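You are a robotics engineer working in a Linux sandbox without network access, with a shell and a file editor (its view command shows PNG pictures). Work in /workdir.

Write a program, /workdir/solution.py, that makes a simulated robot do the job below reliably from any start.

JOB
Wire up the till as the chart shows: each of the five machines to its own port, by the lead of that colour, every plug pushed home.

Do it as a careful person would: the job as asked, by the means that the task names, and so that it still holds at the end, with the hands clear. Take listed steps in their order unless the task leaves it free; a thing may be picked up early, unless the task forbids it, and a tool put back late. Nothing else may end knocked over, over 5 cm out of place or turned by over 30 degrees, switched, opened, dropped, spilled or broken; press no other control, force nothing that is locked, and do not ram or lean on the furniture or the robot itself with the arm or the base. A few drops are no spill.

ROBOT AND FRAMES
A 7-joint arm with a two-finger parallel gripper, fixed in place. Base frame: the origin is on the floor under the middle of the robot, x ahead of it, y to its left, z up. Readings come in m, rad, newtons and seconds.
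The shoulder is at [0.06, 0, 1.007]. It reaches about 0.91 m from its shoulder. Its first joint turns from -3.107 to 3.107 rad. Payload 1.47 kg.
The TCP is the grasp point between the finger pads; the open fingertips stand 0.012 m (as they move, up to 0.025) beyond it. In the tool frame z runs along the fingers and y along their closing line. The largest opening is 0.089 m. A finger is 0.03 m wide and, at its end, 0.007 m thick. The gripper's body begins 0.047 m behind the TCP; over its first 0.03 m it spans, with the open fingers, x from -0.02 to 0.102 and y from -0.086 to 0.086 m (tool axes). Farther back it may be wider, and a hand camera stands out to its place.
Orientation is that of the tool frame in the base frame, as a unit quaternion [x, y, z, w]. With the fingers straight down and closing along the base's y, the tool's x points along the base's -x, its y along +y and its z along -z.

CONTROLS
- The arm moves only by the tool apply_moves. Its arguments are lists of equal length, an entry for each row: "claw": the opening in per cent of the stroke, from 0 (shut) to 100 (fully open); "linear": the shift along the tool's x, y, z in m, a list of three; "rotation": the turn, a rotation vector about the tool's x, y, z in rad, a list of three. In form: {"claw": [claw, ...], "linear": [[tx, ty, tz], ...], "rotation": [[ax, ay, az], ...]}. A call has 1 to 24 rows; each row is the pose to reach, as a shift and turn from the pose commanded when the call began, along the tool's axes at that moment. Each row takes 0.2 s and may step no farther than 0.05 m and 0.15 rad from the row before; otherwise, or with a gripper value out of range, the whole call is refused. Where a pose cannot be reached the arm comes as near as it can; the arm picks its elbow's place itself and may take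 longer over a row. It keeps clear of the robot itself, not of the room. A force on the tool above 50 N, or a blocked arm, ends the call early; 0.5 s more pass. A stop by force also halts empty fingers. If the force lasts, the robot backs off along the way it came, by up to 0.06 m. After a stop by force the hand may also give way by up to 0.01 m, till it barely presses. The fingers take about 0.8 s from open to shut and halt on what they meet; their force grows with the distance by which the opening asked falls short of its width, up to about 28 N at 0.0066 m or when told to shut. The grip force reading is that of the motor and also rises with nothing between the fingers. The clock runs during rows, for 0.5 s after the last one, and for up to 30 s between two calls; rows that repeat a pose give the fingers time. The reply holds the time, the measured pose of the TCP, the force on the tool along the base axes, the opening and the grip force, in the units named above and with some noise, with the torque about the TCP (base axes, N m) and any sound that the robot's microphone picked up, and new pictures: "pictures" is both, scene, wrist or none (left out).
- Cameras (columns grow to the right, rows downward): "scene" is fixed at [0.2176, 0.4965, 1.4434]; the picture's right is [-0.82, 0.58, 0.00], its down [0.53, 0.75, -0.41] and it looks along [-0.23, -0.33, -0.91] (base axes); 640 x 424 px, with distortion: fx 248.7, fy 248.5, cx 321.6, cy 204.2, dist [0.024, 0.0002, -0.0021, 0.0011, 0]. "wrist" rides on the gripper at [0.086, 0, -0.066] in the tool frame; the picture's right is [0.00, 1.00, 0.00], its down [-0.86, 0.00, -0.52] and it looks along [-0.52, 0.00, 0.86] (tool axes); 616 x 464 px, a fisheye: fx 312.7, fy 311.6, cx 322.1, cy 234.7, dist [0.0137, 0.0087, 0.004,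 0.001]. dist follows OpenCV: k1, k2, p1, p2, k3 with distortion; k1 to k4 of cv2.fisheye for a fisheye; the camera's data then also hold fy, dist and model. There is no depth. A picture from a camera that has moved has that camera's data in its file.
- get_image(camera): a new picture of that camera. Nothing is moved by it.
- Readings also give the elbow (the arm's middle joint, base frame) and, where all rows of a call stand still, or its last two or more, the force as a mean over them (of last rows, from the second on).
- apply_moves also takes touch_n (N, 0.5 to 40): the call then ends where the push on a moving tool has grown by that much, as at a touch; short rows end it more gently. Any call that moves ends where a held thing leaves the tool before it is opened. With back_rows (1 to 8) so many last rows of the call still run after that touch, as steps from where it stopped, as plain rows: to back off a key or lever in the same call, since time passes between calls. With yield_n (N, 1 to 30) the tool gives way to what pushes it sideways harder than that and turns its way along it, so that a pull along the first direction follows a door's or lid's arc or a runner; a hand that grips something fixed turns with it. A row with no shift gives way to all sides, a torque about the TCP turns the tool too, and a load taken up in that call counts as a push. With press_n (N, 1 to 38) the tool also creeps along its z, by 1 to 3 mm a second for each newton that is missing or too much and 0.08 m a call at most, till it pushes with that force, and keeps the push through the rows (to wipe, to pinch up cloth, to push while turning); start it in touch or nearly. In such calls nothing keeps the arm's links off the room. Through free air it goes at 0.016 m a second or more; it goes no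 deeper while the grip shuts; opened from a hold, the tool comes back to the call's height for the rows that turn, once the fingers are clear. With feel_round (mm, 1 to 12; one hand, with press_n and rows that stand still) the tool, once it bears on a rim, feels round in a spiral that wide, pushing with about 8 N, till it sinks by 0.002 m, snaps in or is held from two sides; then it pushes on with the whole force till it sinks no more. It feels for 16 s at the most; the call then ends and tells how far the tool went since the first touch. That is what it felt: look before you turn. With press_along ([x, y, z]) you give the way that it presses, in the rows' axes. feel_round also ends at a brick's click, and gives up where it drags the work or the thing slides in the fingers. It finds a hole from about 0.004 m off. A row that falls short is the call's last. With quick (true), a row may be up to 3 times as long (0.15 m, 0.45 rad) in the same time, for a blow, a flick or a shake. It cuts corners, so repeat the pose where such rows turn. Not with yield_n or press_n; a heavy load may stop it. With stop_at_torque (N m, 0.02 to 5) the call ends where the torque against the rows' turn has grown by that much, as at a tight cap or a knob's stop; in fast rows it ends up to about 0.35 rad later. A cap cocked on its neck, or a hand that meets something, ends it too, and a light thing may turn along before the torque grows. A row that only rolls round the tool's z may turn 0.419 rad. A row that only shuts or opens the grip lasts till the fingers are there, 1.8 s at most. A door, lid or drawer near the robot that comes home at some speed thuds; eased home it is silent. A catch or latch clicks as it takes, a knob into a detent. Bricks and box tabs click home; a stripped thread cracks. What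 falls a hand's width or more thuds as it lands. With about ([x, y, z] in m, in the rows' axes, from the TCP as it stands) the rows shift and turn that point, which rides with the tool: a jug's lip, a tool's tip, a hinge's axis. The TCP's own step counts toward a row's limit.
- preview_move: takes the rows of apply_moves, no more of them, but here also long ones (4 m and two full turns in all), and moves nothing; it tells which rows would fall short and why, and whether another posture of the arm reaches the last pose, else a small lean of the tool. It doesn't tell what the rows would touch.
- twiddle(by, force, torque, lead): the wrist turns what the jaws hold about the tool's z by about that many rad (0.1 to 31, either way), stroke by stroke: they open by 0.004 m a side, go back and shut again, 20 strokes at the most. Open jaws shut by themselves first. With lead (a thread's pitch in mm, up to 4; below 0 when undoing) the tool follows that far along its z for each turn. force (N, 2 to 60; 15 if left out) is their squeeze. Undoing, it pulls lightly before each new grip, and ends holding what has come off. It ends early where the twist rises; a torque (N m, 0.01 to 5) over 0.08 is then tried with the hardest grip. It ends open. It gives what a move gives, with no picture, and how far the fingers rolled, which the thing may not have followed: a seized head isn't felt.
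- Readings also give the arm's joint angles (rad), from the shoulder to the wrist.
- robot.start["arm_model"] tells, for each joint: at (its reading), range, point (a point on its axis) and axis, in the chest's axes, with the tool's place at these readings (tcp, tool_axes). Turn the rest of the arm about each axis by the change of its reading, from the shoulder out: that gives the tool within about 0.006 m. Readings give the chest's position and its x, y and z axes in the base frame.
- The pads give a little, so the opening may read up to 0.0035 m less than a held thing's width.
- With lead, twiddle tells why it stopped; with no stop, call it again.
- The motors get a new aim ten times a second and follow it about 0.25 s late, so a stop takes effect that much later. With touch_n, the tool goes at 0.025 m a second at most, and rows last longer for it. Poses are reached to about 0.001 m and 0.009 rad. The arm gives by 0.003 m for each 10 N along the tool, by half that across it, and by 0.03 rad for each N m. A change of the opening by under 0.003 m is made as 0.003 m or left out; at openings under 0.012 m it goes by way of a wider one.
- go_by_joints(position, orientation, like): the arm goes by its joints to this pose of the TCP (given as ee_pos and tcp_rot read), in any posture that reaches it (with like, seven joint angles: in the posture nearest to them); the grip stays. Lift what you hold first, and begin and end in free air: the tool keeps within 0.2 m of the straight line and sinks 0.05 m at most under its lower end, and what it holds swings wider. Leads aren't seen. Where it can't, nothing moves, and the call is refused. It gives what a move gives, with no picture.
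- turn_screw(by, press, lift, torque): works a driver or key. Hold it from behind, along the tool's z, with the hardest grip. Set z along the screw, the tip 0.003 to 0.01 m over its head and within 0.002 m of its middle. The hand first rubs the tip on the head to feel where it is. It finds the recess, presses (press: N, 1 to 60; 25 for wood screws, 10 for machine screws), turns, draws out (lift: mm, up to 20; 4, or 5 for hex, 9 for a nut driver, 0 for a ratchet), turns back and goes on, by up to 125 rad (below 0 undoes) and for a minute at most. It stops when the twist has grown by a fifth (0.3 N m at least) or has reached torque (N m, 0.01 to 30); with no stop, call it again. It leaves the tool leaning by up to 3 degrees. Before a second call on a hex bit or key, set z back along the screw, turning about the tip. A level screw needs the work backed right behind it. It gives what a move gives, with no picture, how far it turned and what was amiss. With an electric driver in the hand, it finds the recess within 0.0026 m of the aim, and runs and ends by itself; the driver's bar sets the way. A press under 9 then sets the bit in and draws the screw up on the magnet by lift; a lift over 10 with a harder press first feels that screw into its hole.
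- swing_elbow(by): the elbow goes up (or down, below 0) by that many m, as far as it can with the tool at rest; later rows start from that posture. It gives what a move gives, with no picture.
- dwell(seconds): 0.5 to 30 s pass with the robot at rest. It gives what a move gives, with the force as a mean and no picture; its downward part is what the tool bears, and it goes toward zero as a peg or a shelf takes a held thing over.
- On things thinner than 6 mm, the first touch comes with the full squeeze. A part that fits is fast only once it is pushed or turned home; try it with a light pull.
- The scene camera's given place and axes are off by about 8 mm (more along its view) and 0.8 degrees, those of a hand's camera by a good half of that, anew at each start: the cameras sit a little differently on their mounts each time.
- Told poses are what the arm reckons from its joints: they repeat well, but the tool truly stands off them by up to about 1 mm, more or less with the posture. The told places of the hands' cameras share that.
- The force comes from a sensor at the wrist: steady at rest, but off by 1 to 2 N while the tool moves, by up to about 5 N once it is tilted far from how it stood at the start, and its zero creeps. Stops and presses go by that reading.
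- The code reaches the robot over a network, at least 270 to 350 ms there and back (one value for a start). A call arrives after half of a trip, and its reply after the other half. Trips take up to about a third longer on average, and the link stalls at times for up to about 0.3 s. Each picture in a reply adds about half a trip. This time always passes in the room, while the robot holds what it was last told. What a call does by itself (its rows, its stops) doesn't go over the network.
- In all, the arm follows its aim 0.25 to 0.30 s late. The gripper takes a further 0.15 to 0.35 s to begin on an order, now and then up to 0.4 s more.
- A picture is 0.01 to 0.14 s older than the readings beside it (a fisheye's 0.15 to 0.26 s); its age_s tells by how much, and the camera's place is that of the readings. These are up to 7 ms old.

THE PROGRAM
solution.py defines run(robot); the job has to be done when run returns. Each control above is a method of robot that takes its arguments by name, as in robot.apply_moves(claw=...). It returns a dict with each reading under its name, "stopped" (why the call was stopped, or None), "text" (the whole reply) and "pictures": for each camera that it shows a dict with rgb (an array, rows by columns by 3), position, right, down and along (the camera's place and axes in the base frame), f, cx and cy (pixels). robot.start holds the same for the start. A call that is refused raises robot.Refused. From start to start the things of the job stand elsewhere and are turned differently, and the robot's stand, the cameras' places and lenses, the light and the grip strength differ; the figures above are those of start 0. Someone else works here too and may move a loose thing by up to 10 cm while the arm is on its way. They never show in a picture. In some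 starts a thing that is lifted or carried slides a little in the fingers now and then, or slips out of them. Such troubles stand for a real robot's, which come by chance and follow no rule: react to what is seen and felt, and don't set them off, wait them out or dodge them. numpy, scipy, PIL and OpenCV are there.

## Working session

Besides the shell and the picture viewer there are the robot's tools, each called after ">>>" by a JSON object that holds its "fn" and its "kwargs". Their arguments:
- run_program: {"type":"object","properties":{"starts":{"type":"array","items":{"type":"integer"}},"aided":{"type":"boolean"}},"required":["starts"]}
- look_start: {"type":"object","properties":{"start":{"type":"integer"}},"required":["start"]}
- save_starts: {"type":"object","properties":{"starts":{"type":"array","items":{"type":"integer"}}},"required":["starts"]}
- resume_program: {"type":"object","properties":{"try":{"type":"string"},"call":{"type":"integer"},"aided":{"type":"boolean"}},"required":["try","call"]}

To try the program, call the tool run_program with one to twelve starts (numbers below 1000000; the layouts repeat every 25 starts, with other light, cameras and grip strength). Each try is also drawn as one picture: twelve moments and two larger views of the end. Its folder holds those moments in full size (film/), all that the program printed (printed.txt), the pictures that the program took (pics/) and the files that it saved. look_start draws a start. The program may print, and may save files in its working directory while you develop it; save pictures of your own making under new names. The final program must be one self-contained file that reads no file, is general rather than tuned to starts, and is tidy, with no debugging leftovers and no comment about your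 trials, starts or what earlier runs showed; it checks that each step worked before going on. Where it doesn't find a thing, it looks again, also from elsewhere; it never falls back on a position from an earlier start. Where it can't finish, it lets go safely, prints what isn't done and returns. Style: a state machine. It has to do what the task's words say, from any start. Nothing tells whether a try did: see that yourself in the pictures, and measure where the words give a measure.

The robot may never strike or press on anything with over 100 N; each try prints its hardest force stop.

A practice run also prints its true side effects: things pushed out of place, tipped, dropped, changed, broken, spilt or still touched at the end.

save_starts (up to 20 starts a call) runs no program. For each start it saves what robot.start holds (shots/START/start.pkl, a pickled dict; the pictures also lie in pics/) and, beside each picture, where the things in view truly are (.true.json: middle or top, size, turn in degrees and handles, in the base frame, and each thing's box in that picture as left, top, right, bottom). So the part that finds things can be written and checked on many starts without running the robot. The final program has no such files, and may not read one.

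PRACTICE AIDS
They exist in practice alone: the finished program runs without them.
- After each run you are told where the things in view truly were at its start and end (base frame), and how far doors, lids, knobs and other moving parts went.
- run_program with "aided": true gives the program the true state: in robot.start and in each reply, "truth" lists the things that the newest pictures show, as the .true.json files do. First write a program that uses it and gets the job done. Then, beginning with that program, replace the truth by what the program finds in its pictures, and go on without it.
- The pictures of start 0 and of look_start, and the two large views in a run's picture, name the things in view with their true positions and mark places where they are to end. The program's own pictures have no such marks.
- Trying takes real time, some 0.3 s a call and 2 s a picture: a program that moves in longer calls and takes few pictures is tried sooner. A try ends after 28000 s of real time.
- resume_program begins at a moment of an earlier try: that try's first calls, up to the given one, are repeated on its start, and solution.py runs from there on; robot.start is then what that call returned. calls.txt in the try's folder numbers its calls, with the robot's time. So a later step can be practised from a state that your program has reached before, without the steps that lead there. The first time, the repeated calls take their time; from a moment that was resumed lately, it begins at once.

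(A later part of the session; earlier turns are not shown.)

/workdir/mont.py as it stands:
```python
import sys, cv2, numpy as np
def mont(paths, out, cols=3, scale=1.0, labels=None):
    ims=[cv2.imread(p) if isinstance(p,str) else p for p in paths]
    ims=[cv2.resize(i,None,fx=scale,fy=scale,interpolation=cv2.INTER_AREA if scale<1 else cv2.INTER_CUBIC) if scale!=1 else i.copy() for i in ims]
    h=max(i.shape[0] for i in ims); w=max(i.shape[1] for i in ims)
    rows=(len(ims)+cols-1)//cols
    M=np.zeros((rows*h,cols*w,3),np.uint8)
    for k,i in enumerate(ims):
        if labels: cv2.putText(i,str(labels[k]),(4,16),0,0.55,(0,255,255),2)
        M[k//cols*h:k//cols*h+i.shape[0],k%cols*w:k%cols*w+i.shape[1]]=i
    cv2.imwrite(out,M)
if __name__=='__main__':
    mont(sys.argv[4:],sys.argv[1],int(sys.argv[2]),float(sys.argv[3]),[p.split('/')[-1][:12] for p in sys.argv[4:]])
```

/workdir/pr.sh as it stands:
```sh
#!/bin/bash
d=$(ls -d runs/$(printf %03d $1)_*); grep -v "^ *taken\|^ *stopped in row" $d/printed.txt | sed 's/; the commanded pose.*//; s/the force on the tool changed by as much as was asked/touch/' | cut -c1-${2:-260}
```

```bash
cd /workdir; ./pr.sh 9 330| grep -v "^#[0-9]* look" | head -64
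```

```text
#0  t 0.0 [0.0395, 0.4104, 1.0823] F [0.0, 0.0, 0.0] w 0.0889 0.0 q7 -1.52 sw 0 pic0 
row 7.686099519545941 [0.43003856 0.52156709 0.74      ] 0.7920073027983089
#1 jump t 2.2 [0.1969, 0.5693, 0.95] F [0.0, 0.0, -0.1] w 0.0889 0.0 q7 -2.55 sw -1  
#3  t 6.2 [0.4814, 0.2891, 0.9495] F [0.0, 0.1, -0.2] w 0.0889 0.0 q7 -2.84 sw 5  
#5  t 8.7 [0.5235, 0.3032, 0.8698] F [0.8, -0.2, 0.6] w 0.0889 0.0 q7 -2.70 sw 5  
#7  t 12.8 [0.2393, 0.5855, 0.8695] F [0.5, 0.1, 0.2] w 0.0889 0.0 q7 -2.47 sw 2  
#9  t 15.4 [0.3313, 0.421, 0.8697] F [0.2, 0.0, 0.1] w 0.0889 0.1 q7 -2.76 sw 1  
#11  t 19.0 [0.3316, 0.4223, 0.8702] F [0.3, 0.2, -0.3] w 0.0889 0.1 q7 -1.47 sw 3  
#13  t 22.3 [0.3317, 0.4218, 0.8705] F [0.1, 0.3, -0.1] w 0.0889 0.1 q7 1.73 sw 9  
calib 32 [ 0.0037  0.0029 -0.0068  0.0023 -0.0011  0.0041  0.4354  0.5263  0.7415
  0.7843] rms 0.17 sd [0.26 0.44 0.31 1.04 0.72 0.45 0.15 0.17 0.35 0.58]
calib 38 [ 0.0039  0.0026 -0.0066  0.0016 -0.0011  0.0042  0.4353  0.5264  0.7414
  0.7845] rms 0.17 sd [0.21 0.26 0.23 0.71 0.68 0.41 0.1  0.11 0.27 0.52]
calib 38 [ 0.0039  0.0026 -0.0066  0.0016 -0.0011  0.0042  0.4353  0.5264  0.7414
  0.7845] rms 0.17 sd [0.21 0.26 0.23 0.71 0.68 0.41 0.1  0.11 0.27 0.52]
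#15  t 25.9 [0.2372, 0.328, 0.8708] F [-0.3, 0.4, -0.3] w 0.0 18.9 q7 2.07 sw -8  
#16  t 27.7 [0.2378, 0.3276, 0.7769] F [0.1, -0.1, 0.0] w 0.0 18.7 q7 1.84 sw 3  
#17  t 30.2 [0.2374, 0.3292, 0.7646] F [-0.1, -0.3, 0.6] w 0.0 18.6 q7 1.80 sw 5  STOP stopped in row 8: touch
table 0.7395999999999999
#18 grip t 31.6 [0.2373, 0.3291, 0.7646] F [0.05, -0.09, 0.43] w 0.0 19.0 q7 1.80 sw 5  
table 0.7395999999999999
#19  t 33.8 [0.2369, 0.3279, 0.9412] F [0.2, 0.1, 0.1] w 0.0 18.5 q7 2.13 sw -12  
[0.20070507 0.0261228  0.006     ]
roll 0.5499999999999999 0.00579852322657698
#20 jump t 35.6 [0.2313, 0.6051, 0.9268] F [0.7, 0.4, 0.3] w 0.0 19.1 q7 2.62 sw -0  
   TRUE [('red', [-135, 193, 6], -100, 90, 0.752), ('red', [278, 185, 6], 104, 90, 0.752), ('blu', [-144, 37, 6], -92, 90, 0.752), ('blu', [201, 26, 6], 88, 90, 0.752), ('yel', [128, 201, 6], 87, 90, 0.752), ('yel', [-231, 225, 6], -94, 90, 0.752), ('gre', [178, 119, 6], 100, 90, 0.752), ('gre', [-221, 51, 6], -80, 90, 0.752), (
#22  t 38.8 [0.271, 0.6487, 0.785] F [0.3, 0.2, 0.6] w 0.0 19.2 q7 2.74 sw 4  
#23  t 41.3 [0.2727, 0.6487, 0.7755] F [0.3, 0.3, 0.9] w 0.0 18.7 q7 2.75 sw 5  STOP stopped in row 8: touch
touch -0.0014719236540022829
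   TRUE [('red', [-135, 193, 6], -100, 90, 0.752), ('red', [278, 185, 6], 104, 90, 0.752), ('blu', [-144, 37, 6], -92, 90, 0.752), ('blu', [201, 26, 6], 88, 90, 0.752), ('yel', [128, 201, 6], 87, 90, 0.752), ('yel', [-231, 225, 6], -94, 90, 0.752), ('gre', [178, 119, 6], 100, 90, 0.752), ('gre', [-221, 51, 6], -80, 90, 0.752), (
#25 drag t 45.8 [0.2267, 0.6025, 0.7644] F [0.8, 0.1, 0.4] w 0.0 19.2 q7 2.97 sw 10  
h -0.012571923654002282
   TRUE [('red', [-135, 193, 6], -100, 90, 0.752), ('red', [278, 185, 6], 104, 90, 0.752), ('blu', [-144, 37, 6], -92, 90, 0.752), ('blu', [201, 41, 6], 91, 90, 0.752), ('yel', [128, 201, 6], 87, 90, 0.752), ('yel', [-231, 225, 6], -94, 90, 0.752), ('gre', [178, 119, 6], 100, 90, 0.752), ('gre', [-221, 51, 6], -80, 90, 0.752), (
#27  t 48.2 [0.2264, 0.6021, 0.9341] F [0.2, 0.2, 0.1] w 0.0 18.9 q7 2.58 sw 2  
   TRUE [('red', [-135, 193, 6], -100, 90, 0.752), ('red', [278, 185, 6], 104, 90, 0.752), ('blu', [-144, 37, 6], -92, 90, 0.752), ('blu', [201, 41, 6], 91, 90, 0.752), ('yel', [128, 201, 6], 87, 90, 0.752), ('yel', [-231, 225, 6], -94, 90, 0.752), ('gre', [178, 119, 6], 100, 90, 0.752), ('gre', [-221, 51, 6], -80, 90, 0.752), (
[-0.14437252  0.03714343  0.006     ]
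roll 0.2 0.00779892831109239
#29 jump t 54.5 [0.4727, 0.3599, 0.9274] F [0.1, 0.6, 0.3] w 0.0 19.2 q7 -1.64 sw -1  
   TRUE [('red', [-135, 193, 6], -100, 90, 0.752), ('red', [278, 185, 6], 104, 90, 0.752), ('blu', [-144, 37, 6], -92, 90, 0.752), ('blu', [201, 41, 6], 91, 90, 0.752), ('yel', [128, 201, 6], 87, 90, 0.752), ('yel', [-231, 225, 6], -94, 90, 0.752), ('gre', [178, 119, 6], 100, 90, 0.752), ('gre', [-221, 51, 6], -80, 90, 0.752), (
#31  t 57.6 [0.5152, 0.4013, 0.786] F [0.4, 0.3, 0.1] w 0.0 19.1 q7 -1.62 sw -1  
#32  t 59.8 [0.515, 0.4026, 0.7768] F [-0.1, 0.0, 0.4] w 0.0 18.8 q7 -1.62 sw -1  STOP stopped in row 7: touch
touch -0.001092349761596445
   TRUE [('red', [-135, 193, 6], -100, 90, 0.752), ('red', [278, 185, 6], 104, 90, 0.752), ('blu', [-144, 37, 6], -92, 90, 0.752), ('blu', [201, 41, 6], 91, 90, 0.752), ('yel', [128, 201, 6], 87, 90, 0.752), ('yel', [-231, 225, 6], -94, 90, 0.752), ('gre', [178, 119, 6], 100, 90, 0.752), ('gre', [-221, 51, 6], -80, 90, 0.752), (
#34 drag t 64.3 [0.4688, 0.3565, 0.7678] F [0.1, 0.1, -0.1] w 0.0 19.3 q7 -1.62 sw -1  
h -0.010092349761596453
   TRUE [('red', [-135, 193, 6], -100, 90, 0.752), ('red', [278, 185, 6], 104, 90, 0.752), ('blu', [-145, 51, 6], -92, 90, 0.752), ('blu', [201, 40, 6], 91, 90, 0.752), ('yel', [128, 201, 6], 87, 90, 0.752), ('yel', [-231, 225, 6], -94, 90, 0.752), ('gre', [178, 119, 6], 100, 90, 0.752), ('gre', [-221, 51, 6], -80, 90, 0.752), (
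#36  t 66.8 [0.4692, 0.3555, 0.9386] F [0.2, 0.1, 0.2] w 0.0 18.5 q7 -1.64 sw -1  
   TRUE [('red', [-135, 193, 6], -100, 90, 0.752), ('red', [278, 185, 6], 104, 90, 0.752), ('blu', [-145, 51, 6], -92, 90, 0.752), ('blu', [201, 40, 6], 91, 90, 0.752), ('yel', [128, 201, 6], 87, 90, 0.752), ('yel', [-231, 225, 6], -94, 90, 0.752), ('gre', [178, 119, 6], 100, 90, 0.752), ('gre', [-221, 51, 6], -80, 90, 0.752), (
#38 jump t 69.6 [0.3433, 0.4349, 0.9703] F [-0.3, -0.6, -0.6] w 0.0 18.5 q7 -2.77 sw -1  
   TRUE [('red', [-135, 193, 6], -100, 90, 0.752), ('red', [278, 185, 6], 104, 90, 0.752), ('blu', [-145, 51, 6], -92, 90, 0.752), ('blu', [201, 40, 6], 91, 90, 0.752), ('yel', [128, 201, 6], 87, 90, 0.752), ('yel', [-231, 225, 6], -94, 90, 0.752), ('gre', [178, 119, 6], 100, 90, 0.752), ('gre', [-221, 51, 6], -80, 90, 0.752), (
#40 jump t 76.3 [0.1185, 0.5856, 0.9278] F [-0.1, 0.1, -0.2] w 0.0 19.1 q7 1.90 sw 1  
#41  t 78.2 [0.1177, 0.5855, 0.807] F [-0.4, 0.0, -0.2] w 0.03 0.1 q7 1.86 sw 1  
#42  t 79.6 [0.1185, 0.5854, 0.7741] F [-0.3, 0.2, -0.2] w 0.03 0.1 q7 1.85 sw 0  
#43  t 81.4 [0.1183, 0.5863, 0.7675] F [-0.2, 0.4, 0.1] w 0.03 0.1 q7 1.84 sw 0  
#44 grip t 84.0 [0.1183, 0.5863, 0.7676] F [-0.23, 0.31, -0.03] w 0.0179 28.0 q7 1.84 sw 0 pic17 
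#45  t 88.0 [0.154, 0.6069, 0.7683] F [0.0, 0.2, -0.2] w 0.0179 27.9 q7 2.96 sw 13  
   TRUE [('red', [-137, 192, 6], -102, 90, 0.752), ('red', [262, 133, 7], 35, 90, 0.753), ('blu', [-145, 51, 6], -92, 90, 0.752), ('blu', [201, 40, 6], 91, 90, 0.752), ('yel', [128, 201, 6], 87, 90, 0.752), ('yel', [-231, 225, 6], -94, 90, 0.752), ('gre', [178, 119, 6], 100, 90, 0.752), ('gre', [-221, 51, 6], -80, 90, 0.752), ('
#47 grip t 90.9 [0.1537, 0.6072, 0.7687] F [0.02, 0.11, -0.32] w 0.03 0.0 q7 2.96 sw 13  
#48  t 92.9 [0.154, 0.6071, 0.9193] F [0.0, 0.2, -0.2] w 0.03 0.0 q7 3.04 sw 11  
   TRUE [('red', [-137, 192, 6], -102, 90, 0.752), ('red', [268, 130, 6], 51, 90, 0.752), ('blu', [-145, 51, 6], -92, 90, 0.752), ('blu', [201, 40, 6], 91, 90, 0.752), ('yel', [128, 201, 6], 87, 90, 0.752), ('yel', [-231, 225, 6], -94, 90, 0.752), ('gre', [178, 119, 6], 100, 90, 0.752), ('gre', [-221, 51, 6], -80, 90, 0.752), ('
[[ 0.51  1.    1.41  1.52 -1.02  1.35 -2.86]
 [ 0.65  1.01  0.99  1.64 -1.    0.93 -2.85]
 [ 1.42  1.08  0.    0.89 -0.08  1.08 -2.47]]
#50 jump t 101.0 [0.1555, 0.6123, 0.9281] F [0.1, 0.1, -0.1] w 0.03 0.2 q7 -2.88 sw -56  
```

```bash
cd /workdir && ls && cat core.py
```

```text
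base.py
camlib.py
coarse.py
core.py
exp1.py
exp2.py
kin.py
mont.py
pics
ports.py
pr.sh
rows.pkl
runs
shots
show.py
solution.py
start0
t1.py
t2.py
t3.py
t4.py
t5.py
t6.py
t7.py
v
import cv2
import numpy as np
from scipy.optimize import least_squares
from scipy.spatial.transform import Rotation

UP = np.array([0.0, 0.0, 1.0])
PORTS = [("red", 0.315, 0.15), ("blue", 0.190, 0.6), ("red", 0.086, 0.15), ("blue", 0.043, 0.15), ("yellow", 0.0, 0.15),
         ("green", -0.043, 0.15), ("black", -0.086, 0.15), ("yellow", -0.165, 0.2), ("green", -0.2525, 0.15), ("black", -0.348, 0.45)]
PORT_S = np.array([p[1] for p in PORTS])
PORT_HEIGHT = 0.038
PAINT = {"red": (0.7, 0.12, 0.1), "blue": (0.12, 0.25, 0.7), "yellow": (0.75, 0.62, 0.08), "green": (0.1, 0.5, 0.22), "black": (0.12, 0.12, 0.12)}
SOCKET = {"red": (0.0135, 0.006), "yellow": (0.0135, 0.006), "blue": (0.013, 0.009), "green": (0.0155, 0.006), "black": (0.005, 0.005)}

def rot(v): return Rotation.from_rotvec(v).as_matrix()
def rotvec(m): return Rotation.from_matrix(m).as_rotvec()
def wrap(a): return (a + np.pi) % (2 * np.pi) - np.pi
def heading(yaw): return np.array([np.cos(yaw), np.sin(yaw), 0.0])
def tool_axes(yaw, lean=0.0, roll=0.0):
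    ahead = heading(yaw)
    z = -UP * np.cos(lean) + ahead * np.sin(lean)
    x = -ahead * np.cos(lean) - UP * np.sin(lean)
    return rot(ahead * roll) @ np.stack([x, np.cross(z, x), z], 1)

class Kinematics:
    def __init__(self, start):
        model, chest = start["arm_model"], np.array(start["chest position"])
        self.at, self.limits = np.array(model["at"]), np.array(model["range"])
        self.points = np.array(model["point"]) + chest
        self.axes = np.array(model["axis"]) / np.linalg.norm(model["axis"], axis=1)[:, None]
        self.tcp = np.array(model["tcp"]) + chest
        self.tool = Rotation.from_matrix(np.array(model["tool_axes"]).T).as_matrix()
    def forward(self, q):
        R, t, points, axes = np.eye(3), np.zeros(3), [], []
        for point, axis, turn in zip(self.points, self.axes, rot(self.axes * (q - self.at)[:, None])):
            points.append(R @ point + t); axes.append(R @ axis)
            t, R = t + R @ (point - turn @ point), R @ turn
        return R @ self.tcp + t, R @ self.tool, np.array(points), np.array(axes)
    @staticmethod
    def swivel(points):
        line = points[5] - points[1]; line /= np.linalg.norm(line)
        up, elbow = UP - line * line[2], points[3] - points[1]
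        return np.arctan2(elbow @ np.cross(up, line), elbow @ up)
    def solve(self, p, R, swivel, q):
        q = np.array(q, float)
        for _ in range(40):
            at, facing, points, axes = self.forward(q)
            now = self.swivel(points)
            error = np.r_[p - at, 0.3 * rotvec(R @ facing.T), 0.1 * (swivel - now)]
            if np.linalg.norm(error) < 3e-4:
                inside = (q[:6] > self.limits[:6, 0] + 0.08) & (q[:6] < self.limits[:6, 1] - 0.08)
                return q if inside.all() else None
            slope = [(self.swivel(self.forward(q + 1e-4 * e)[2]) - now) / 1e-4 for e in np.eye(7)[:4]] + [0] * 3
            J = np.r_[np.cross(axes, at - points).T, 0.3 * axes.T, 0.1 * np.array([slope])]
            step = J.T @ np.linalg.solve(J @ J.T + 1e-5 * np.eye(7), error)
            q += step * min(1.0, 0.4 / np.abs(step).max())
        return None
    def postures(self, p, R, yaw):
        """{elbow swivel in degrees: joints}; the last joint is unwrapped, following yaw."""
        bearing = np.arctan2(*(p - self.points[0])[1::-1])
        upright = self.solve(p, R, 0.0, [bearing, 0.5, 0, 1.8, 0, 0.8, bearing - yaw + np.pi])
        if upright is None: return {}
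        found = {0: upright}
        for side in (1, -1):
            q = upright
            for degrees in range(15, 61, 15):
                q = self.solve(p, R, np.radians(side * degrees), q)
                if q is None: break
                found[side * degrees] = q
        return found
    def plan(self, poses, margin=0.12):
        """poses: (p,R,yaw). Joints for each so that the last joint never passes its end."""
        options = [self.postures(*pose) for pose in poses]
        best, best_cost = None, np.inf
        for turns in (-2, -1, 0, 1):
            shift = np.r_[np.zeros(6), 2 * np.pi * turns]
            picks = [min((s for s, q in o.items() if abs(q[6] + shift[6]) < self.limits[6, 1] - margin), key=abs, default=None) for o in options]
            if None not in picks and sum(map(abs, picks)) < best_cost:
                best, best_cost = [o[s] + shift for o, s in zip(options, picks)], sum(map(abs, picks))
        return best

class View:
    def __init__(self, picture, mount=np.zeros(6)):
        self.rgb = picture["rgb"]
        self.told_p = np.array(picture["position"])
        self.told_R = Rotation.from_matrix(np.stack([picture["right"], picture["down"], picture["along"]], 1)).as_matrix()
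        self.f, self.c = np.array([picture["f"], picture["fy"]]), np.array([picture["cx"], picture["cy"]])
        self.k = np.array(picture["dist"])
        self.correct(mount)
    def correct(self, mount):
        self.p, self.R = self.told_p + self.told_R @ mount[:3], self.told_R @ rot(mount[3:])
    def stretch(self, angle):
        a, k = angle * angle, self.k
        return 1 + a * (k[0] + a * (k[1] + a * (k[2] + a * k[3])))
    def project(self, points):
        local = (points - self.p) @ self.R
        radius = np.maximum(np.hypot(local[..., 0], local[..., 1]), 1e-9)
        angle = np.arctan2(radius, local[..., 2])
        return local[..., :2] * (angle * self.stretch(angle) / radius)[..., None] * self.f + self.c
    def rays(self, pixels):
        offset = (np.asarray(pixels, float) - self.c) / self.f
        angle = radius = np.maximum(np.linalg.norm(offset, axis=-1), 1e-9)
        for _ in range(8): angle = radius / self.stretch(angle)
        return np.concatenate([offset * (np.sin(angle) / radius)[..., None], np.cos(angle)[..., None]], -1) @ self.R.T
    def on_level(self, pixels, z):
        rays = self.rays(pixels)
        return self.p + rays * ((z - self.p[2]) / rays[..., 2])[..., None]
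    def sample(self, image, points, interpolation=cv2.INTER_LINEAR):
        pixels = self.project(points).astype(np.float32)
        return cv2.remap(image, pixels[..., 0], pixels[..., 1], interpolation)

class Row:
    def __init__(self, x, y, z, yaw):
        self.origin, self.yaw = np.array([x, y, z]), yaw
        self.ahead, self.left = heading(yaw), heading(yaw + np.pi / 2)
    def at(self, s, d, h): return self.origin + s * self.left - d * self.ahead + h * UP
    def local(self, p):
        r = p - self.origin
        return np.stack([r @ self.left, -r @ self.ahead, r[..., 2]], -1)
    def port(self, i): return self.at(PORT_S[i], 0, PORT_HEIGHT)

def hue_masks(rgb):
    h, s, v = np.moveaxis(cv2.cvtColor(rgb, cv2.COLOR_RGB2HSV).astype(int), -1, 0)
    lit = v > 35
    return {"red": lit & (s > 100) & ((h < 9) | (h > 168)), "yellow": lit & (s > 110) & (h > 17) & (h < 36),
            "green": lit & (s > 95) & (h > 50) & (h < 87), "blue": lit & (s > 115) & (h > 101) & (h < 122)}

def spot_row(views, top):
    spots, colours = [], []
    for view in views:
        for colour, mask in hue_masks(view.rgb).items():
            mask = cv2.morphologyEx(mask.astype(np.uint8), cv2.MORPH_CLOSE, np.ones((3, 3), np.uint8))
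            _, _, stats, centres = cv2.connectedComponentsWithStats(mask)
            for stat, centre in zip(stats[1:], centres[1:]):
                if stat[4] < 6 or view.rays(centre)[2] > -0.3: continue
                p = view.on_level(centre, top + PORT_HEIGHT)
                if max(stat[2:4]) * np.linalg.norm(p - view.p) / view.f[0] < 0.05 and np.hypot(*p[:2]) < 1.2:
                    spots.append(p[:2]); colours.append(colour)
    best_score, best = 0.0, None
    if not spots: return best_score, best
    spots = np.array(spots)
    alike = np.array(colours)[:, None] == np.array([p[0] for p in PORTS])
    pairs = list(zip(*np.nonzero(alike)))
    for i, a in pairs:
        for j, b in pairs:
            span, line = PORT_S[a] - PORT_S[b], spots[i] - spots[j]
            length = np.hypot(*line)
            if span < 0.08 or abs(length - span) > 0.006 + 0.04 * span: continue
            left = line / length
            origin = (spots[i] + spots[j] - left * (PORT_S[a] + PORT_S[b])) / 2
            if origin @ [left[1], -left[0]] < 0.2: continue
            miss = np.where(alike, np.linalg.norm(spots[:, None] - (origin + PORT_S[:, None] * left), axis=2), 1.0).min(0)
            score = np.exp(-0.5 * (miss / 0.008) ** 2).sum()
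            if score > best_score: best_score, best = score, Row(*origin, top, np.arctan2(-left[0], left[1]))
    return best_score, best

def match_port(view, row, i, search, guess=None):
    cell = 0.00025
    colour, _, shade = PORTS[i]
    guess = row.port(i) if guess is None else guess
    sight = guess - view.p
    u, v = view.project(guess)
    if not (20 < u < view.rgb.shape[1] - 20 and 20 < v < view.rgb.shape[0] - 20) or sight @ row.ahead < 0.33 * np.linalg.norm(sight):
        return None, 0.0
    n = int(search / cell)
    X, Y = np.meshgrid(np.arange(-72 - n, 73 + n) * cell, np.arange(-54 - n, 55 + n) * cell)
    pattern = np.full((109, 145, 3), shade, np.float32)
    for (w, h), paint in (((0.029, 0.023), (0.7,) * 3), ((0.0266, 0.0206), PAINT[colour]), (SOCKET[colour], (0.08,) * 3)):
        cover = np.clip(0.5 - np.maximum(np.abs(X) - w / 2, np.abs(Y) - h / 2) / cell, 0, 1)[n:-n, n:-n, None]
        pattern += (cover * (paint - pattern)).astype(np.float32)
    pattern = cv2.GaussianBlur(pattern, (0, 0), max(1.0, 0.9 * np.linalg.norm(sight) / view.f[0] / cell))
    patch = view.sample(view.rgb, guess + X[..., None] * row.left + Y[..., None] * UP, cv2.INTER_CUBIC).astype(np.float32) / 255
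    score = cv2.matchTemplate(*(a - cv2.GaussianBlur(a, (0, 0), 10) for a in (patch, pattern)), cv2.TM_CCOEFF_NORMED)
    r, c = np.unravel_index(score.argmax(), score.shape)
    if not (0 < r < 2 * n and 0 < c < 2 * n): return None, 0.0
    def peak(a): return 0.5 * (a[0] - a[2]) / (a[0] - 2 * a[1] + a[2])
    return guess + cell * ((c - n + peak(score[r, c - 1:c + 2])) * row.left + (r - n + peak(score[r - 1:r + 2, c])) * UP), score[r, c]

def calibrate(views, row):
    x = np.r_[np.zeros(6), row.origin, row.yaw]; top = row.origin[2]
    for search in (0.02, 0.006, 0.003):
        seen = []
        for view in views:
            for i in range(len(PORTS)):
                p, score = match_port(view, row, i, search)
                if score > 0.7: seen.append((view, i, view.project(p)))
        if len(seen) < 8: return None
        def misfit(x):
            for view in views: view.correct(x[:6])
            trial = Row(*x[6:])
            return np.concatenate([view.project(trial.port(i)) - pixel for view, i, pixel in seen] + [x[:3] / 0.01, x[3:6] / 0.02, [(x[8] - top) / 0.01]])
        fit = least_squares(misfit, x, loss="soft_l1", f_scale=0.5, x_scale=0.001)
        x = fit.x; e = misfit(x)[:2 * len(seen)].reshape(-1, 2); row = Row(*x[6:])
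        print('calib', len(seen), x.round(4), 'rms', np.sqrt(np.mean(e ** 2)).round(2), 'sd', (0.3e3 * np.sqrt(np.diag(np.linalg.inv(fit.jac.T @ fit.jac)))).round(2))
    return x[:6], row

class Arm:
    def __init__(self, robot):
        self.robot, self.kin = robot, Kinematics(robot.start)
        self.claw, self.mount = 100.0, np.zeros(6)
        self.log = []
        self.note(robot.start)
    def note(self, reply, tag=''):
        self.reply = o = reply
        self.p, self.R = np.array(reply["ee_pos"]), Rotation.from_quat(reply["tcp_rot"]).as_matrix()
        self.q = np.array(reply["joint angles"])
        if o.get('pictures'): self.log.append(dict(o, call=getattr(self, 'n', 0), tag=tag))
        print('#%d' % getattr(self, 'n', 0), tag, 't', o.get('time_s'), o.get('ee_pos'), 'F', o.get('mean force', o.get('force')), 'w', o.get('grip_width'), o.get('grasp_force'), 'q7 %.2f sw %.0f' % (self.q[6], np.degrees(self.kin.swivel(self.kin.forward(self.q)[2]))), 'pic%d' % (len(self.log) - 1) if o.get('pictures') else '', 'STOP ' + o['stopped'] if o.get('stopped') else '')
        self.n = getattr(self, 'n', 0) + 1
        for l in o['text'].split('\n'):
            if l.split(':')[0] not in ('time_s','ee_pos','tcp_rot','force','mean force','moment','grip_width','grasp_force','joint angles','elbow','chest position','chest axes',"joints allow a turn about the tool's z of",'truth', 'stopped'): print('      ', l[:400])
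        return reply
    def jump(self, p, R, q):
        return self.note(self.robot.go_by_joints(position=p.tolist(), orientation=Rotation.from_matrix(R).as_quat().tolist(), like=q.tolist()), 'jump')
    def move(self, *poses, step=0.035, turn=0.13, rest=1, claw=None, tag='', **options):
        if claw is not None: self.claw = claw
        path, (p0, R0) = [], (self.p, self.R)
        for p, R in poses:
            w = rotvec(R0.T @ R)
            n = max(1, int(np.ceil(max(np.linalg.norm(p - p0) / step, np.linalg.norm(w) / turn))))
            path += [(p0 + (p - p0) * k / n, R0 @ rot(w * k / n)) for k in range(1, n + 1)]
            p0, R0 = p, R
        path += [(p0, R0)] * rest
        pictures = options.pop('pictures', None)
        while path:
            part, path = (path[:20], path[20:]) if len(path) > 24 else (path, [])
            if pictures and not path: options['pictures'] = pictures
            self.note(self.robot.apply_moves(claw=[self.claw] * len(part), linear=[(self.R.T @ (p - self.p)).tolist() for p, _ in part],
                                             rotation=[rotvec(self.R.T @ R).tolist() for _, R in part], **options), tag)
            if self.reply["stopped"] or "out of reach" in self.reply["text"]: return False
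        return True
    def grip(self, claw, rows=6, **options):
        self.claw = claw
        return self.note(self.robot.apply_moves(claw=[claw] * rows, linear=[[0, 0, 0]] * rows, rotation=[[0, 0, 0]] * rows, **options), 'grip')
    def look(self, tag='look'):
        return View(self.note({**self.reply, **self.robot.get_image(camera='wrist')}, tag)['pictures']['wrist'], self.mount)
    def goto(self, p, yaw, lean=0.0):
        R = tool_axes(yaw, lean)
        plan = self.kin.plan([(p, R, yaw)])
        return self.jump(p, R, plan[0])

def survey(arm):
    score, row = spot_row([View(arm.robot.start['pictures']['wrist'])], 0.74)
    print('row', score, row.origin, row.yaw)
    views = []
    for s, d, h, yaw, lean in ((0.2, 0.09, 0.2, -0.35, 0.0), (0.05, 0.12, 0.2, -0.3, 0.1), (-0.12, 0.12, 0.2, -0.8, 0.0), (-0.22, 0.08, 0.12, -0.5, 0.4), (0.0, 0.08, 0.10, -0.1, 0.5), (0.2, 0.08, 0.12, 0.3, 0.3)):
        p = row.at(s, d, h)
        if not views: arm.goto(p, row.yaw + yaw, lean)
        else: arm.move((p, tool_axes(row.yaw + yaw, lean)))
        views.append(arm.look())
    arm.mount, row = calibrate(views, row)
    return row

WIDTH = {"red": 0.018, "yellow": 0.018, "blue": 0.016, "green": 0.021, "black": 0.012}
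NOSE = {"red": 0.009, "yellow": 0.009, "blue": 0.013, "green": 0.009, "black": 0.010}
LEAN = 0.12
TIP = 0.025
MACHINES = [(0.28, 0.35, -0.12, 0.0, 0.0, 0.08), (0.285, 0.345, -0.10, -0.027, 0.0, 0.138), (0.13, 0.25, -0.16, 0.0, 0.0, 0.112),
            (0.135, 0.245, -0.16, -0.012, 0.0, 0.12), (-0.11, 0.11, -0.16, 0.0, 0.0, 0.076), (-0.2, -0.13, -0.16, 0.0, 0.0, 0.066),
            (-0.287, -0.218, -0.1, 0.0, 0.0, 0.066), (-0.305, -0.2, -0.1, -0.055, 0.0, 0.225), (-0.39, -0.307, -0.16, 0.0, 0.0, 0.116),
            (-0.41, 0.38, -0.17, 0.003, 0.0, 0.007)]

def hand_parts(opening):
    """Convex parts of the hand as corner lists in the tool frame."""
    half, rise = opening / 2, 0.013 * (opening / 0.089) ** 3
    def prism(x0, x1, outline): return np.array([(x, y, z) for x in (x0, x1) for y, z in outline])
    parts = [prism(-0.027, 0.027, [(-0.053, -0.047), (0.053, -0.047), (-0.053, -0.08), (0.053, -0.08)]),
             prism(-0.038, 0.038, [(-0.053, -0.09), (0.053, -0.09), (-0.055, -0.19), (0.055, -0.19)]),
             prism(-0.061, -0.03, [(-0.02, -0.08), (0.02, -0.08), (-0.02, -0.12), (0.02, -0.12)]),
             prism(0.07, 0.103, [(-0.017, -0.047), (0.017, -0.047), (-0.017, -0.095), (0.017, -0.095)])]
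    for side in (1, -1):
        for x, outline in ((0.015, [(0, TIP), (0.007, TIP), (0, 0.008), (0.007, 0.008)]), (0.016, [(0, 0.008), (0.013, 0.008), (0, -0.03), (0.018, -0.02)]),
                           (0.012, [(0.018, -0.02), (0.052, -0.04), (0.052, -0.056), (0.0, -0.05)])):
            parts.append(prism(-x, x, [(side * (half + y), z - rise) for y, z in outline]))
    return parts

def hand_points(opening):
    shares = np.linspace(0, 1, 7)[:, None, None]
    i, j = np.triu_indices(8, 1)
    return np.concatenate([(part[i] * shares + part[j] * (1 - shares)).reshape(-1, 3) for part in hand_parts(opening)])

def clearance(row, points, boxes=MACHINES):
    local, boxes = row.local(points)[:, None], np.array(boxes)
    return np.maximum(boxes[:, 0::2] - local, local - boxes[:, 1::2]).max(2).min()

def survey(arm):
    score, row = spot_row([View(arm.robot.start['pictures']['wrist'])], 0.74)
    print('row', score, row.origin, row.yaw)
    views = []
    for s, d, h, yaw, lean in ((0.2, 0.13, 0.21, -0.1, -0.2), (-0.2, 0.13, 0.21, -0.6, -0.2), (-0.22, 0.09, 0.13, -0.5, 0.4), (0.18, 0.09, 0.13, 0.1, 0.4), (0.0, 0.14, 0.13, -0.2, 0.0), (0.0, 0.14, 0.13, -1.5, 0.0), (0.0, 0.14, 0.13, -4.8, 0.0)):
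        p = row.at(s, d, h)
        if not views: arm.goto(p, row.yaw + yaw, lean)
        elif yaw<-4: arm.move((p, tool_axes(row.yaw -3, lean)),(p, tool_axes(row.yaw + yaw, lean)),turn=0.4)
        else: arm.move((p, tool_axes(row.yaw + yaw, lean)))
        views.append(arm.look())
    arm.mount, row = calibrate(views, row)
    return row
```

```bash
cd /workdir && cat exp2.py; cat show.py; cat pr.sh; ls runs; ./pr.sh runs/009_start22 260 | tail -40
```

```text
import pickle
def plugs_true(arm,col):
    for o in arm.log[::-1]:
        t=[t for t in o.get('truth',[]) if t['name']==col+' plug']
        if len(t)==2: return t
def tell(arm,row):
    print('   TRUE',[(t['name'][:3],(row.local(np.array(t['centre']))*1000).round().astype(int).tolist(),round(np.degrees(wrap(np.radians(t['yaw']+90)-row.yaw))),t['tilt'],t['foot_top_z'][1]) for t in arm.log[-1]['truth'] if 'plug' in t['name']])
def true_plug(arm,row,col,side):
    t=sorted(plugs_true(arm,col),key=lambda t:row.left@t['centre'])[side]
    return np.array(t['centre']), row.yaw+wrap(np.radians(t['yaw']+90)-row.yaw)
def run(robot):
    arm=Arm(robot)
    row=survey(arm)
    try:
        p=row.at(0.0,0.28,0.05); R=arm.R
        arm.move((p+UP*0.08,R),claw=0); arm.move((p,R),(p-UP*0.015,R)); arm.move((p-UP*0.04,R),step=0.002,touch_n=3); print('table',arm.p[2]-TIP); 
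        arm.grip(0,rows=3); print('table',arm.p[2]-TIP)
        arm.move((p+UP*0.15,R))
        row.origin[2]=0.74
        for col,side in (('blue',1),('blue',0)):
            c,yaw=true_plug(arm,row,col,side); print(row.local(c))
            ty=row.yaw+(np.pi/2 if side else -np.pi/2); sg=1 if side else -1
            for roll in np.arange(0.2,0.8,0.05):
                R=tool_axes(ty,0,-sg*roll)
                if R[:,2]@row.ahead<0: R=tool_axes(ty,0,sg*roll)
                edge=R@[0,0,TIP]; y=R[:,1]*np.sign(-R[2,1]); edge=edge+y*0.007
                s,d,_=row.local(c); p=row.at(s,max(d-0.004,0.016),0.012)-edge
                cl=clearance(row,p+hand_points(0)@R.T)
                if cl>0.003: break
            print('roll',roll,cl)
            up=p+UP*0.15-row.ahead*0.06
            arm.jump(up,R,arm.kin.plan([(up,R,ty),(p,R,ty)])[0]); arm.look(); tell(arm,row)
            arm.move((p+UP*0.04-row.ahead*0.02,R),(p+UP*0.008,R),step=0.02)
            arm.move((p-UP*0.008,R),step=0.002,touch_n=2); print('touch',arm.p[2]-p[2]); arm.look(); tell(arm,row)
            n=16
            arm.note(robot.apply_moves(claw=[0]*n,linear=[(arm.R.T@(-row.ahead*0.065*max(0,k-2)/(n-3))).tolist() for k in range(n)],rotation=[[0,0,0]]*n,press_n=4,press_along=(arm.R.T@-UP).tolist()),'drag'); print('h',arm.p[2]-p[2]); arm.look(); tell(arm,row)
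            arm.move((arm.p+UP*0.17,arm.R)); arm.look(); tell(arm,row)
        arm.goto(row.at(0.0,0.13,0.23),row.yaw-0.2,-0.2); arm.look(); tell(arm,row)
        # pick left red, stage it, see spring-back
        col='red'; c,yaw=true_plug(arm,row,col,1); R=tool_axes(yaw,LEAN)
        tcp=c-heading(yaw)*0.012; tcp[2]=0.74+0.001+TIP*np.cos(LEAN)+0.015*np.sin(LEAN)
        arm.jump(tcp+UP*0.16,R,arm.kin.plan([(tcp+UP*0.16,R,yaw),(tcp,R,yaw)])[0])
        arm.move((tcp+UP*0.04,R),claw=34); arm.move((tcp+UP*0.006,R)); arm.move((tcp,R),step=0.002,touch_n=3); arm.grip(0,pictures='wrist')
        R2=tool_axes(row.yaw+0.6,LEAN); t2=tcp+row.ahead*0.04-row.left*0.01
        arm.move((tcp+UP*0.02,R),(t2+UP*0.02,R2),(t2+UP*0.001,R2),step=0.015); arm.look(); tell(arm,row)
        arm.grip(34); arm.move((arm.p+UP*0.15,arm.R)); arm.look(); tell(arm,row)
        c,yaw=true_plug(arm,row,col,1) if 0 else (np.array([t for t in arm.log[-1]['truth'] if t['name']=='red plug' and np.linalg.norm(t['centre']-t2)<0.08][0]['centre']),np.radians(90+[t for t in arm.log[-1]['truth'] if t['name']=='red plug' and np.linalg.norm(t['centre']-t2)<0.08][0]['yaw']))
        yaw=row.yaw+wrap(yaw-row.yaw); R=tool_axes(yaw,LEAN); Ri=tool_axes(row.yaw,LEAN)
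        tcp=c-heading(yaw)*0.012; tcp[2]=0.74+0.001+TIP*np.cos(LEAN)+0.015*np.sin(LEAN)
        ins=row.port(0)-row.ahead*(0.012+0.0245+0.008)+UP*(tcp[2]-0.746)
        plan=arm.kin.plan([(tcp+UP*0.16,R,yaw),(tcp,R,yaw),(ins,Ri,row.yaw)]); print(np.round(plan,2))
        arm.jump(tcp+UP*0.16,R,plan[0])
        arm.move((tcp+UP*0.04,R),claw=34); arm.move((tcp+UP*0.006,R)); arm.move((tcp,R),step=0.002,touch_n=3); arm.grip(0,pictures='wrist')
        arm.move((tcp+UP*0.04,R),(ins-row.ahead*0.03,Ri),step=0.015); arm.look(); tell(arm,row)
        arm.move((ins,Ri),step=0.01)
        arm.move((ins+row.ahead*0.025,Ri),step=0.002,touch_n=3,tag='touch'); print('adv',(arm.p-ins)@row.ahead); arm.look(); tell(arm,row)
        for f in (5,8,12,16,20,25):
            arm.grip(0,rows=6,press_n=f,press_along=(arm.R.T@row.ahead).tolist()); print('adv',f,row.local(arm.p)-row.local(ins))
        arm.look(); tell(arm,row)
        for k in range(9):
            arm.move((arm.p-row.ahead*0.001,arm.R),rest=3,tag='pull'); print('adv',row.local(arm.p)-row.local(ins))
        arm.look(); tell(arm,row)
    finally:
        pickle.dump(dict(log=arm.log,mount=arm.mount,row=np.r_[row.origin,row.yaw]),open('log.pkl','wb'))
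import sys,glob,pickle,numpy as np,cv2
from mont import mont
def load(run):
    d=sorted(glob.glob(f'runs/{int(run):03d}_*'))[0] if str(run).isdigit() else run
    return pickle.load(open(d+'/log.pkl','rb'))
if __name__=='__main__':
    L=load(sys.argv[1])['log']; ids=[]
    for a in sys.argv[4:]:
        if '-' in a[1:]: x,y=a.split('-'); ids+=range(int(x),int(y)+1)
        else: ids.append(int(a))
    mont([np.ascontiguousarray(L[i]['pictures']['wrist']['rgb'][...,::-1]) for i in ids],'v/a.png',int(sys.argv[2]),float(sys.argv[3]),[f"{i} {L[i]['tag']}" for i in ids])
#!/bin/bash
d=$(ls -d runs/$(printf %03d $1)_*); grep -v "^ *taken\|^ *stopped in row" $d/printed.txt | sed 's/; the commanded pose.*//; s/the force on the tool changed by as much as was asked/touch/' | cut -c1-${2:-260}
002_start1
004_start11
005_start11
006_start9
007_start9
008_start9
009_start22./pr.sh: line 2: printf: runs/009_start22: invalid number
ls: cannot access 'runs/000_*': No such file or directory
grep: /printed.txt: No such file or directory
```

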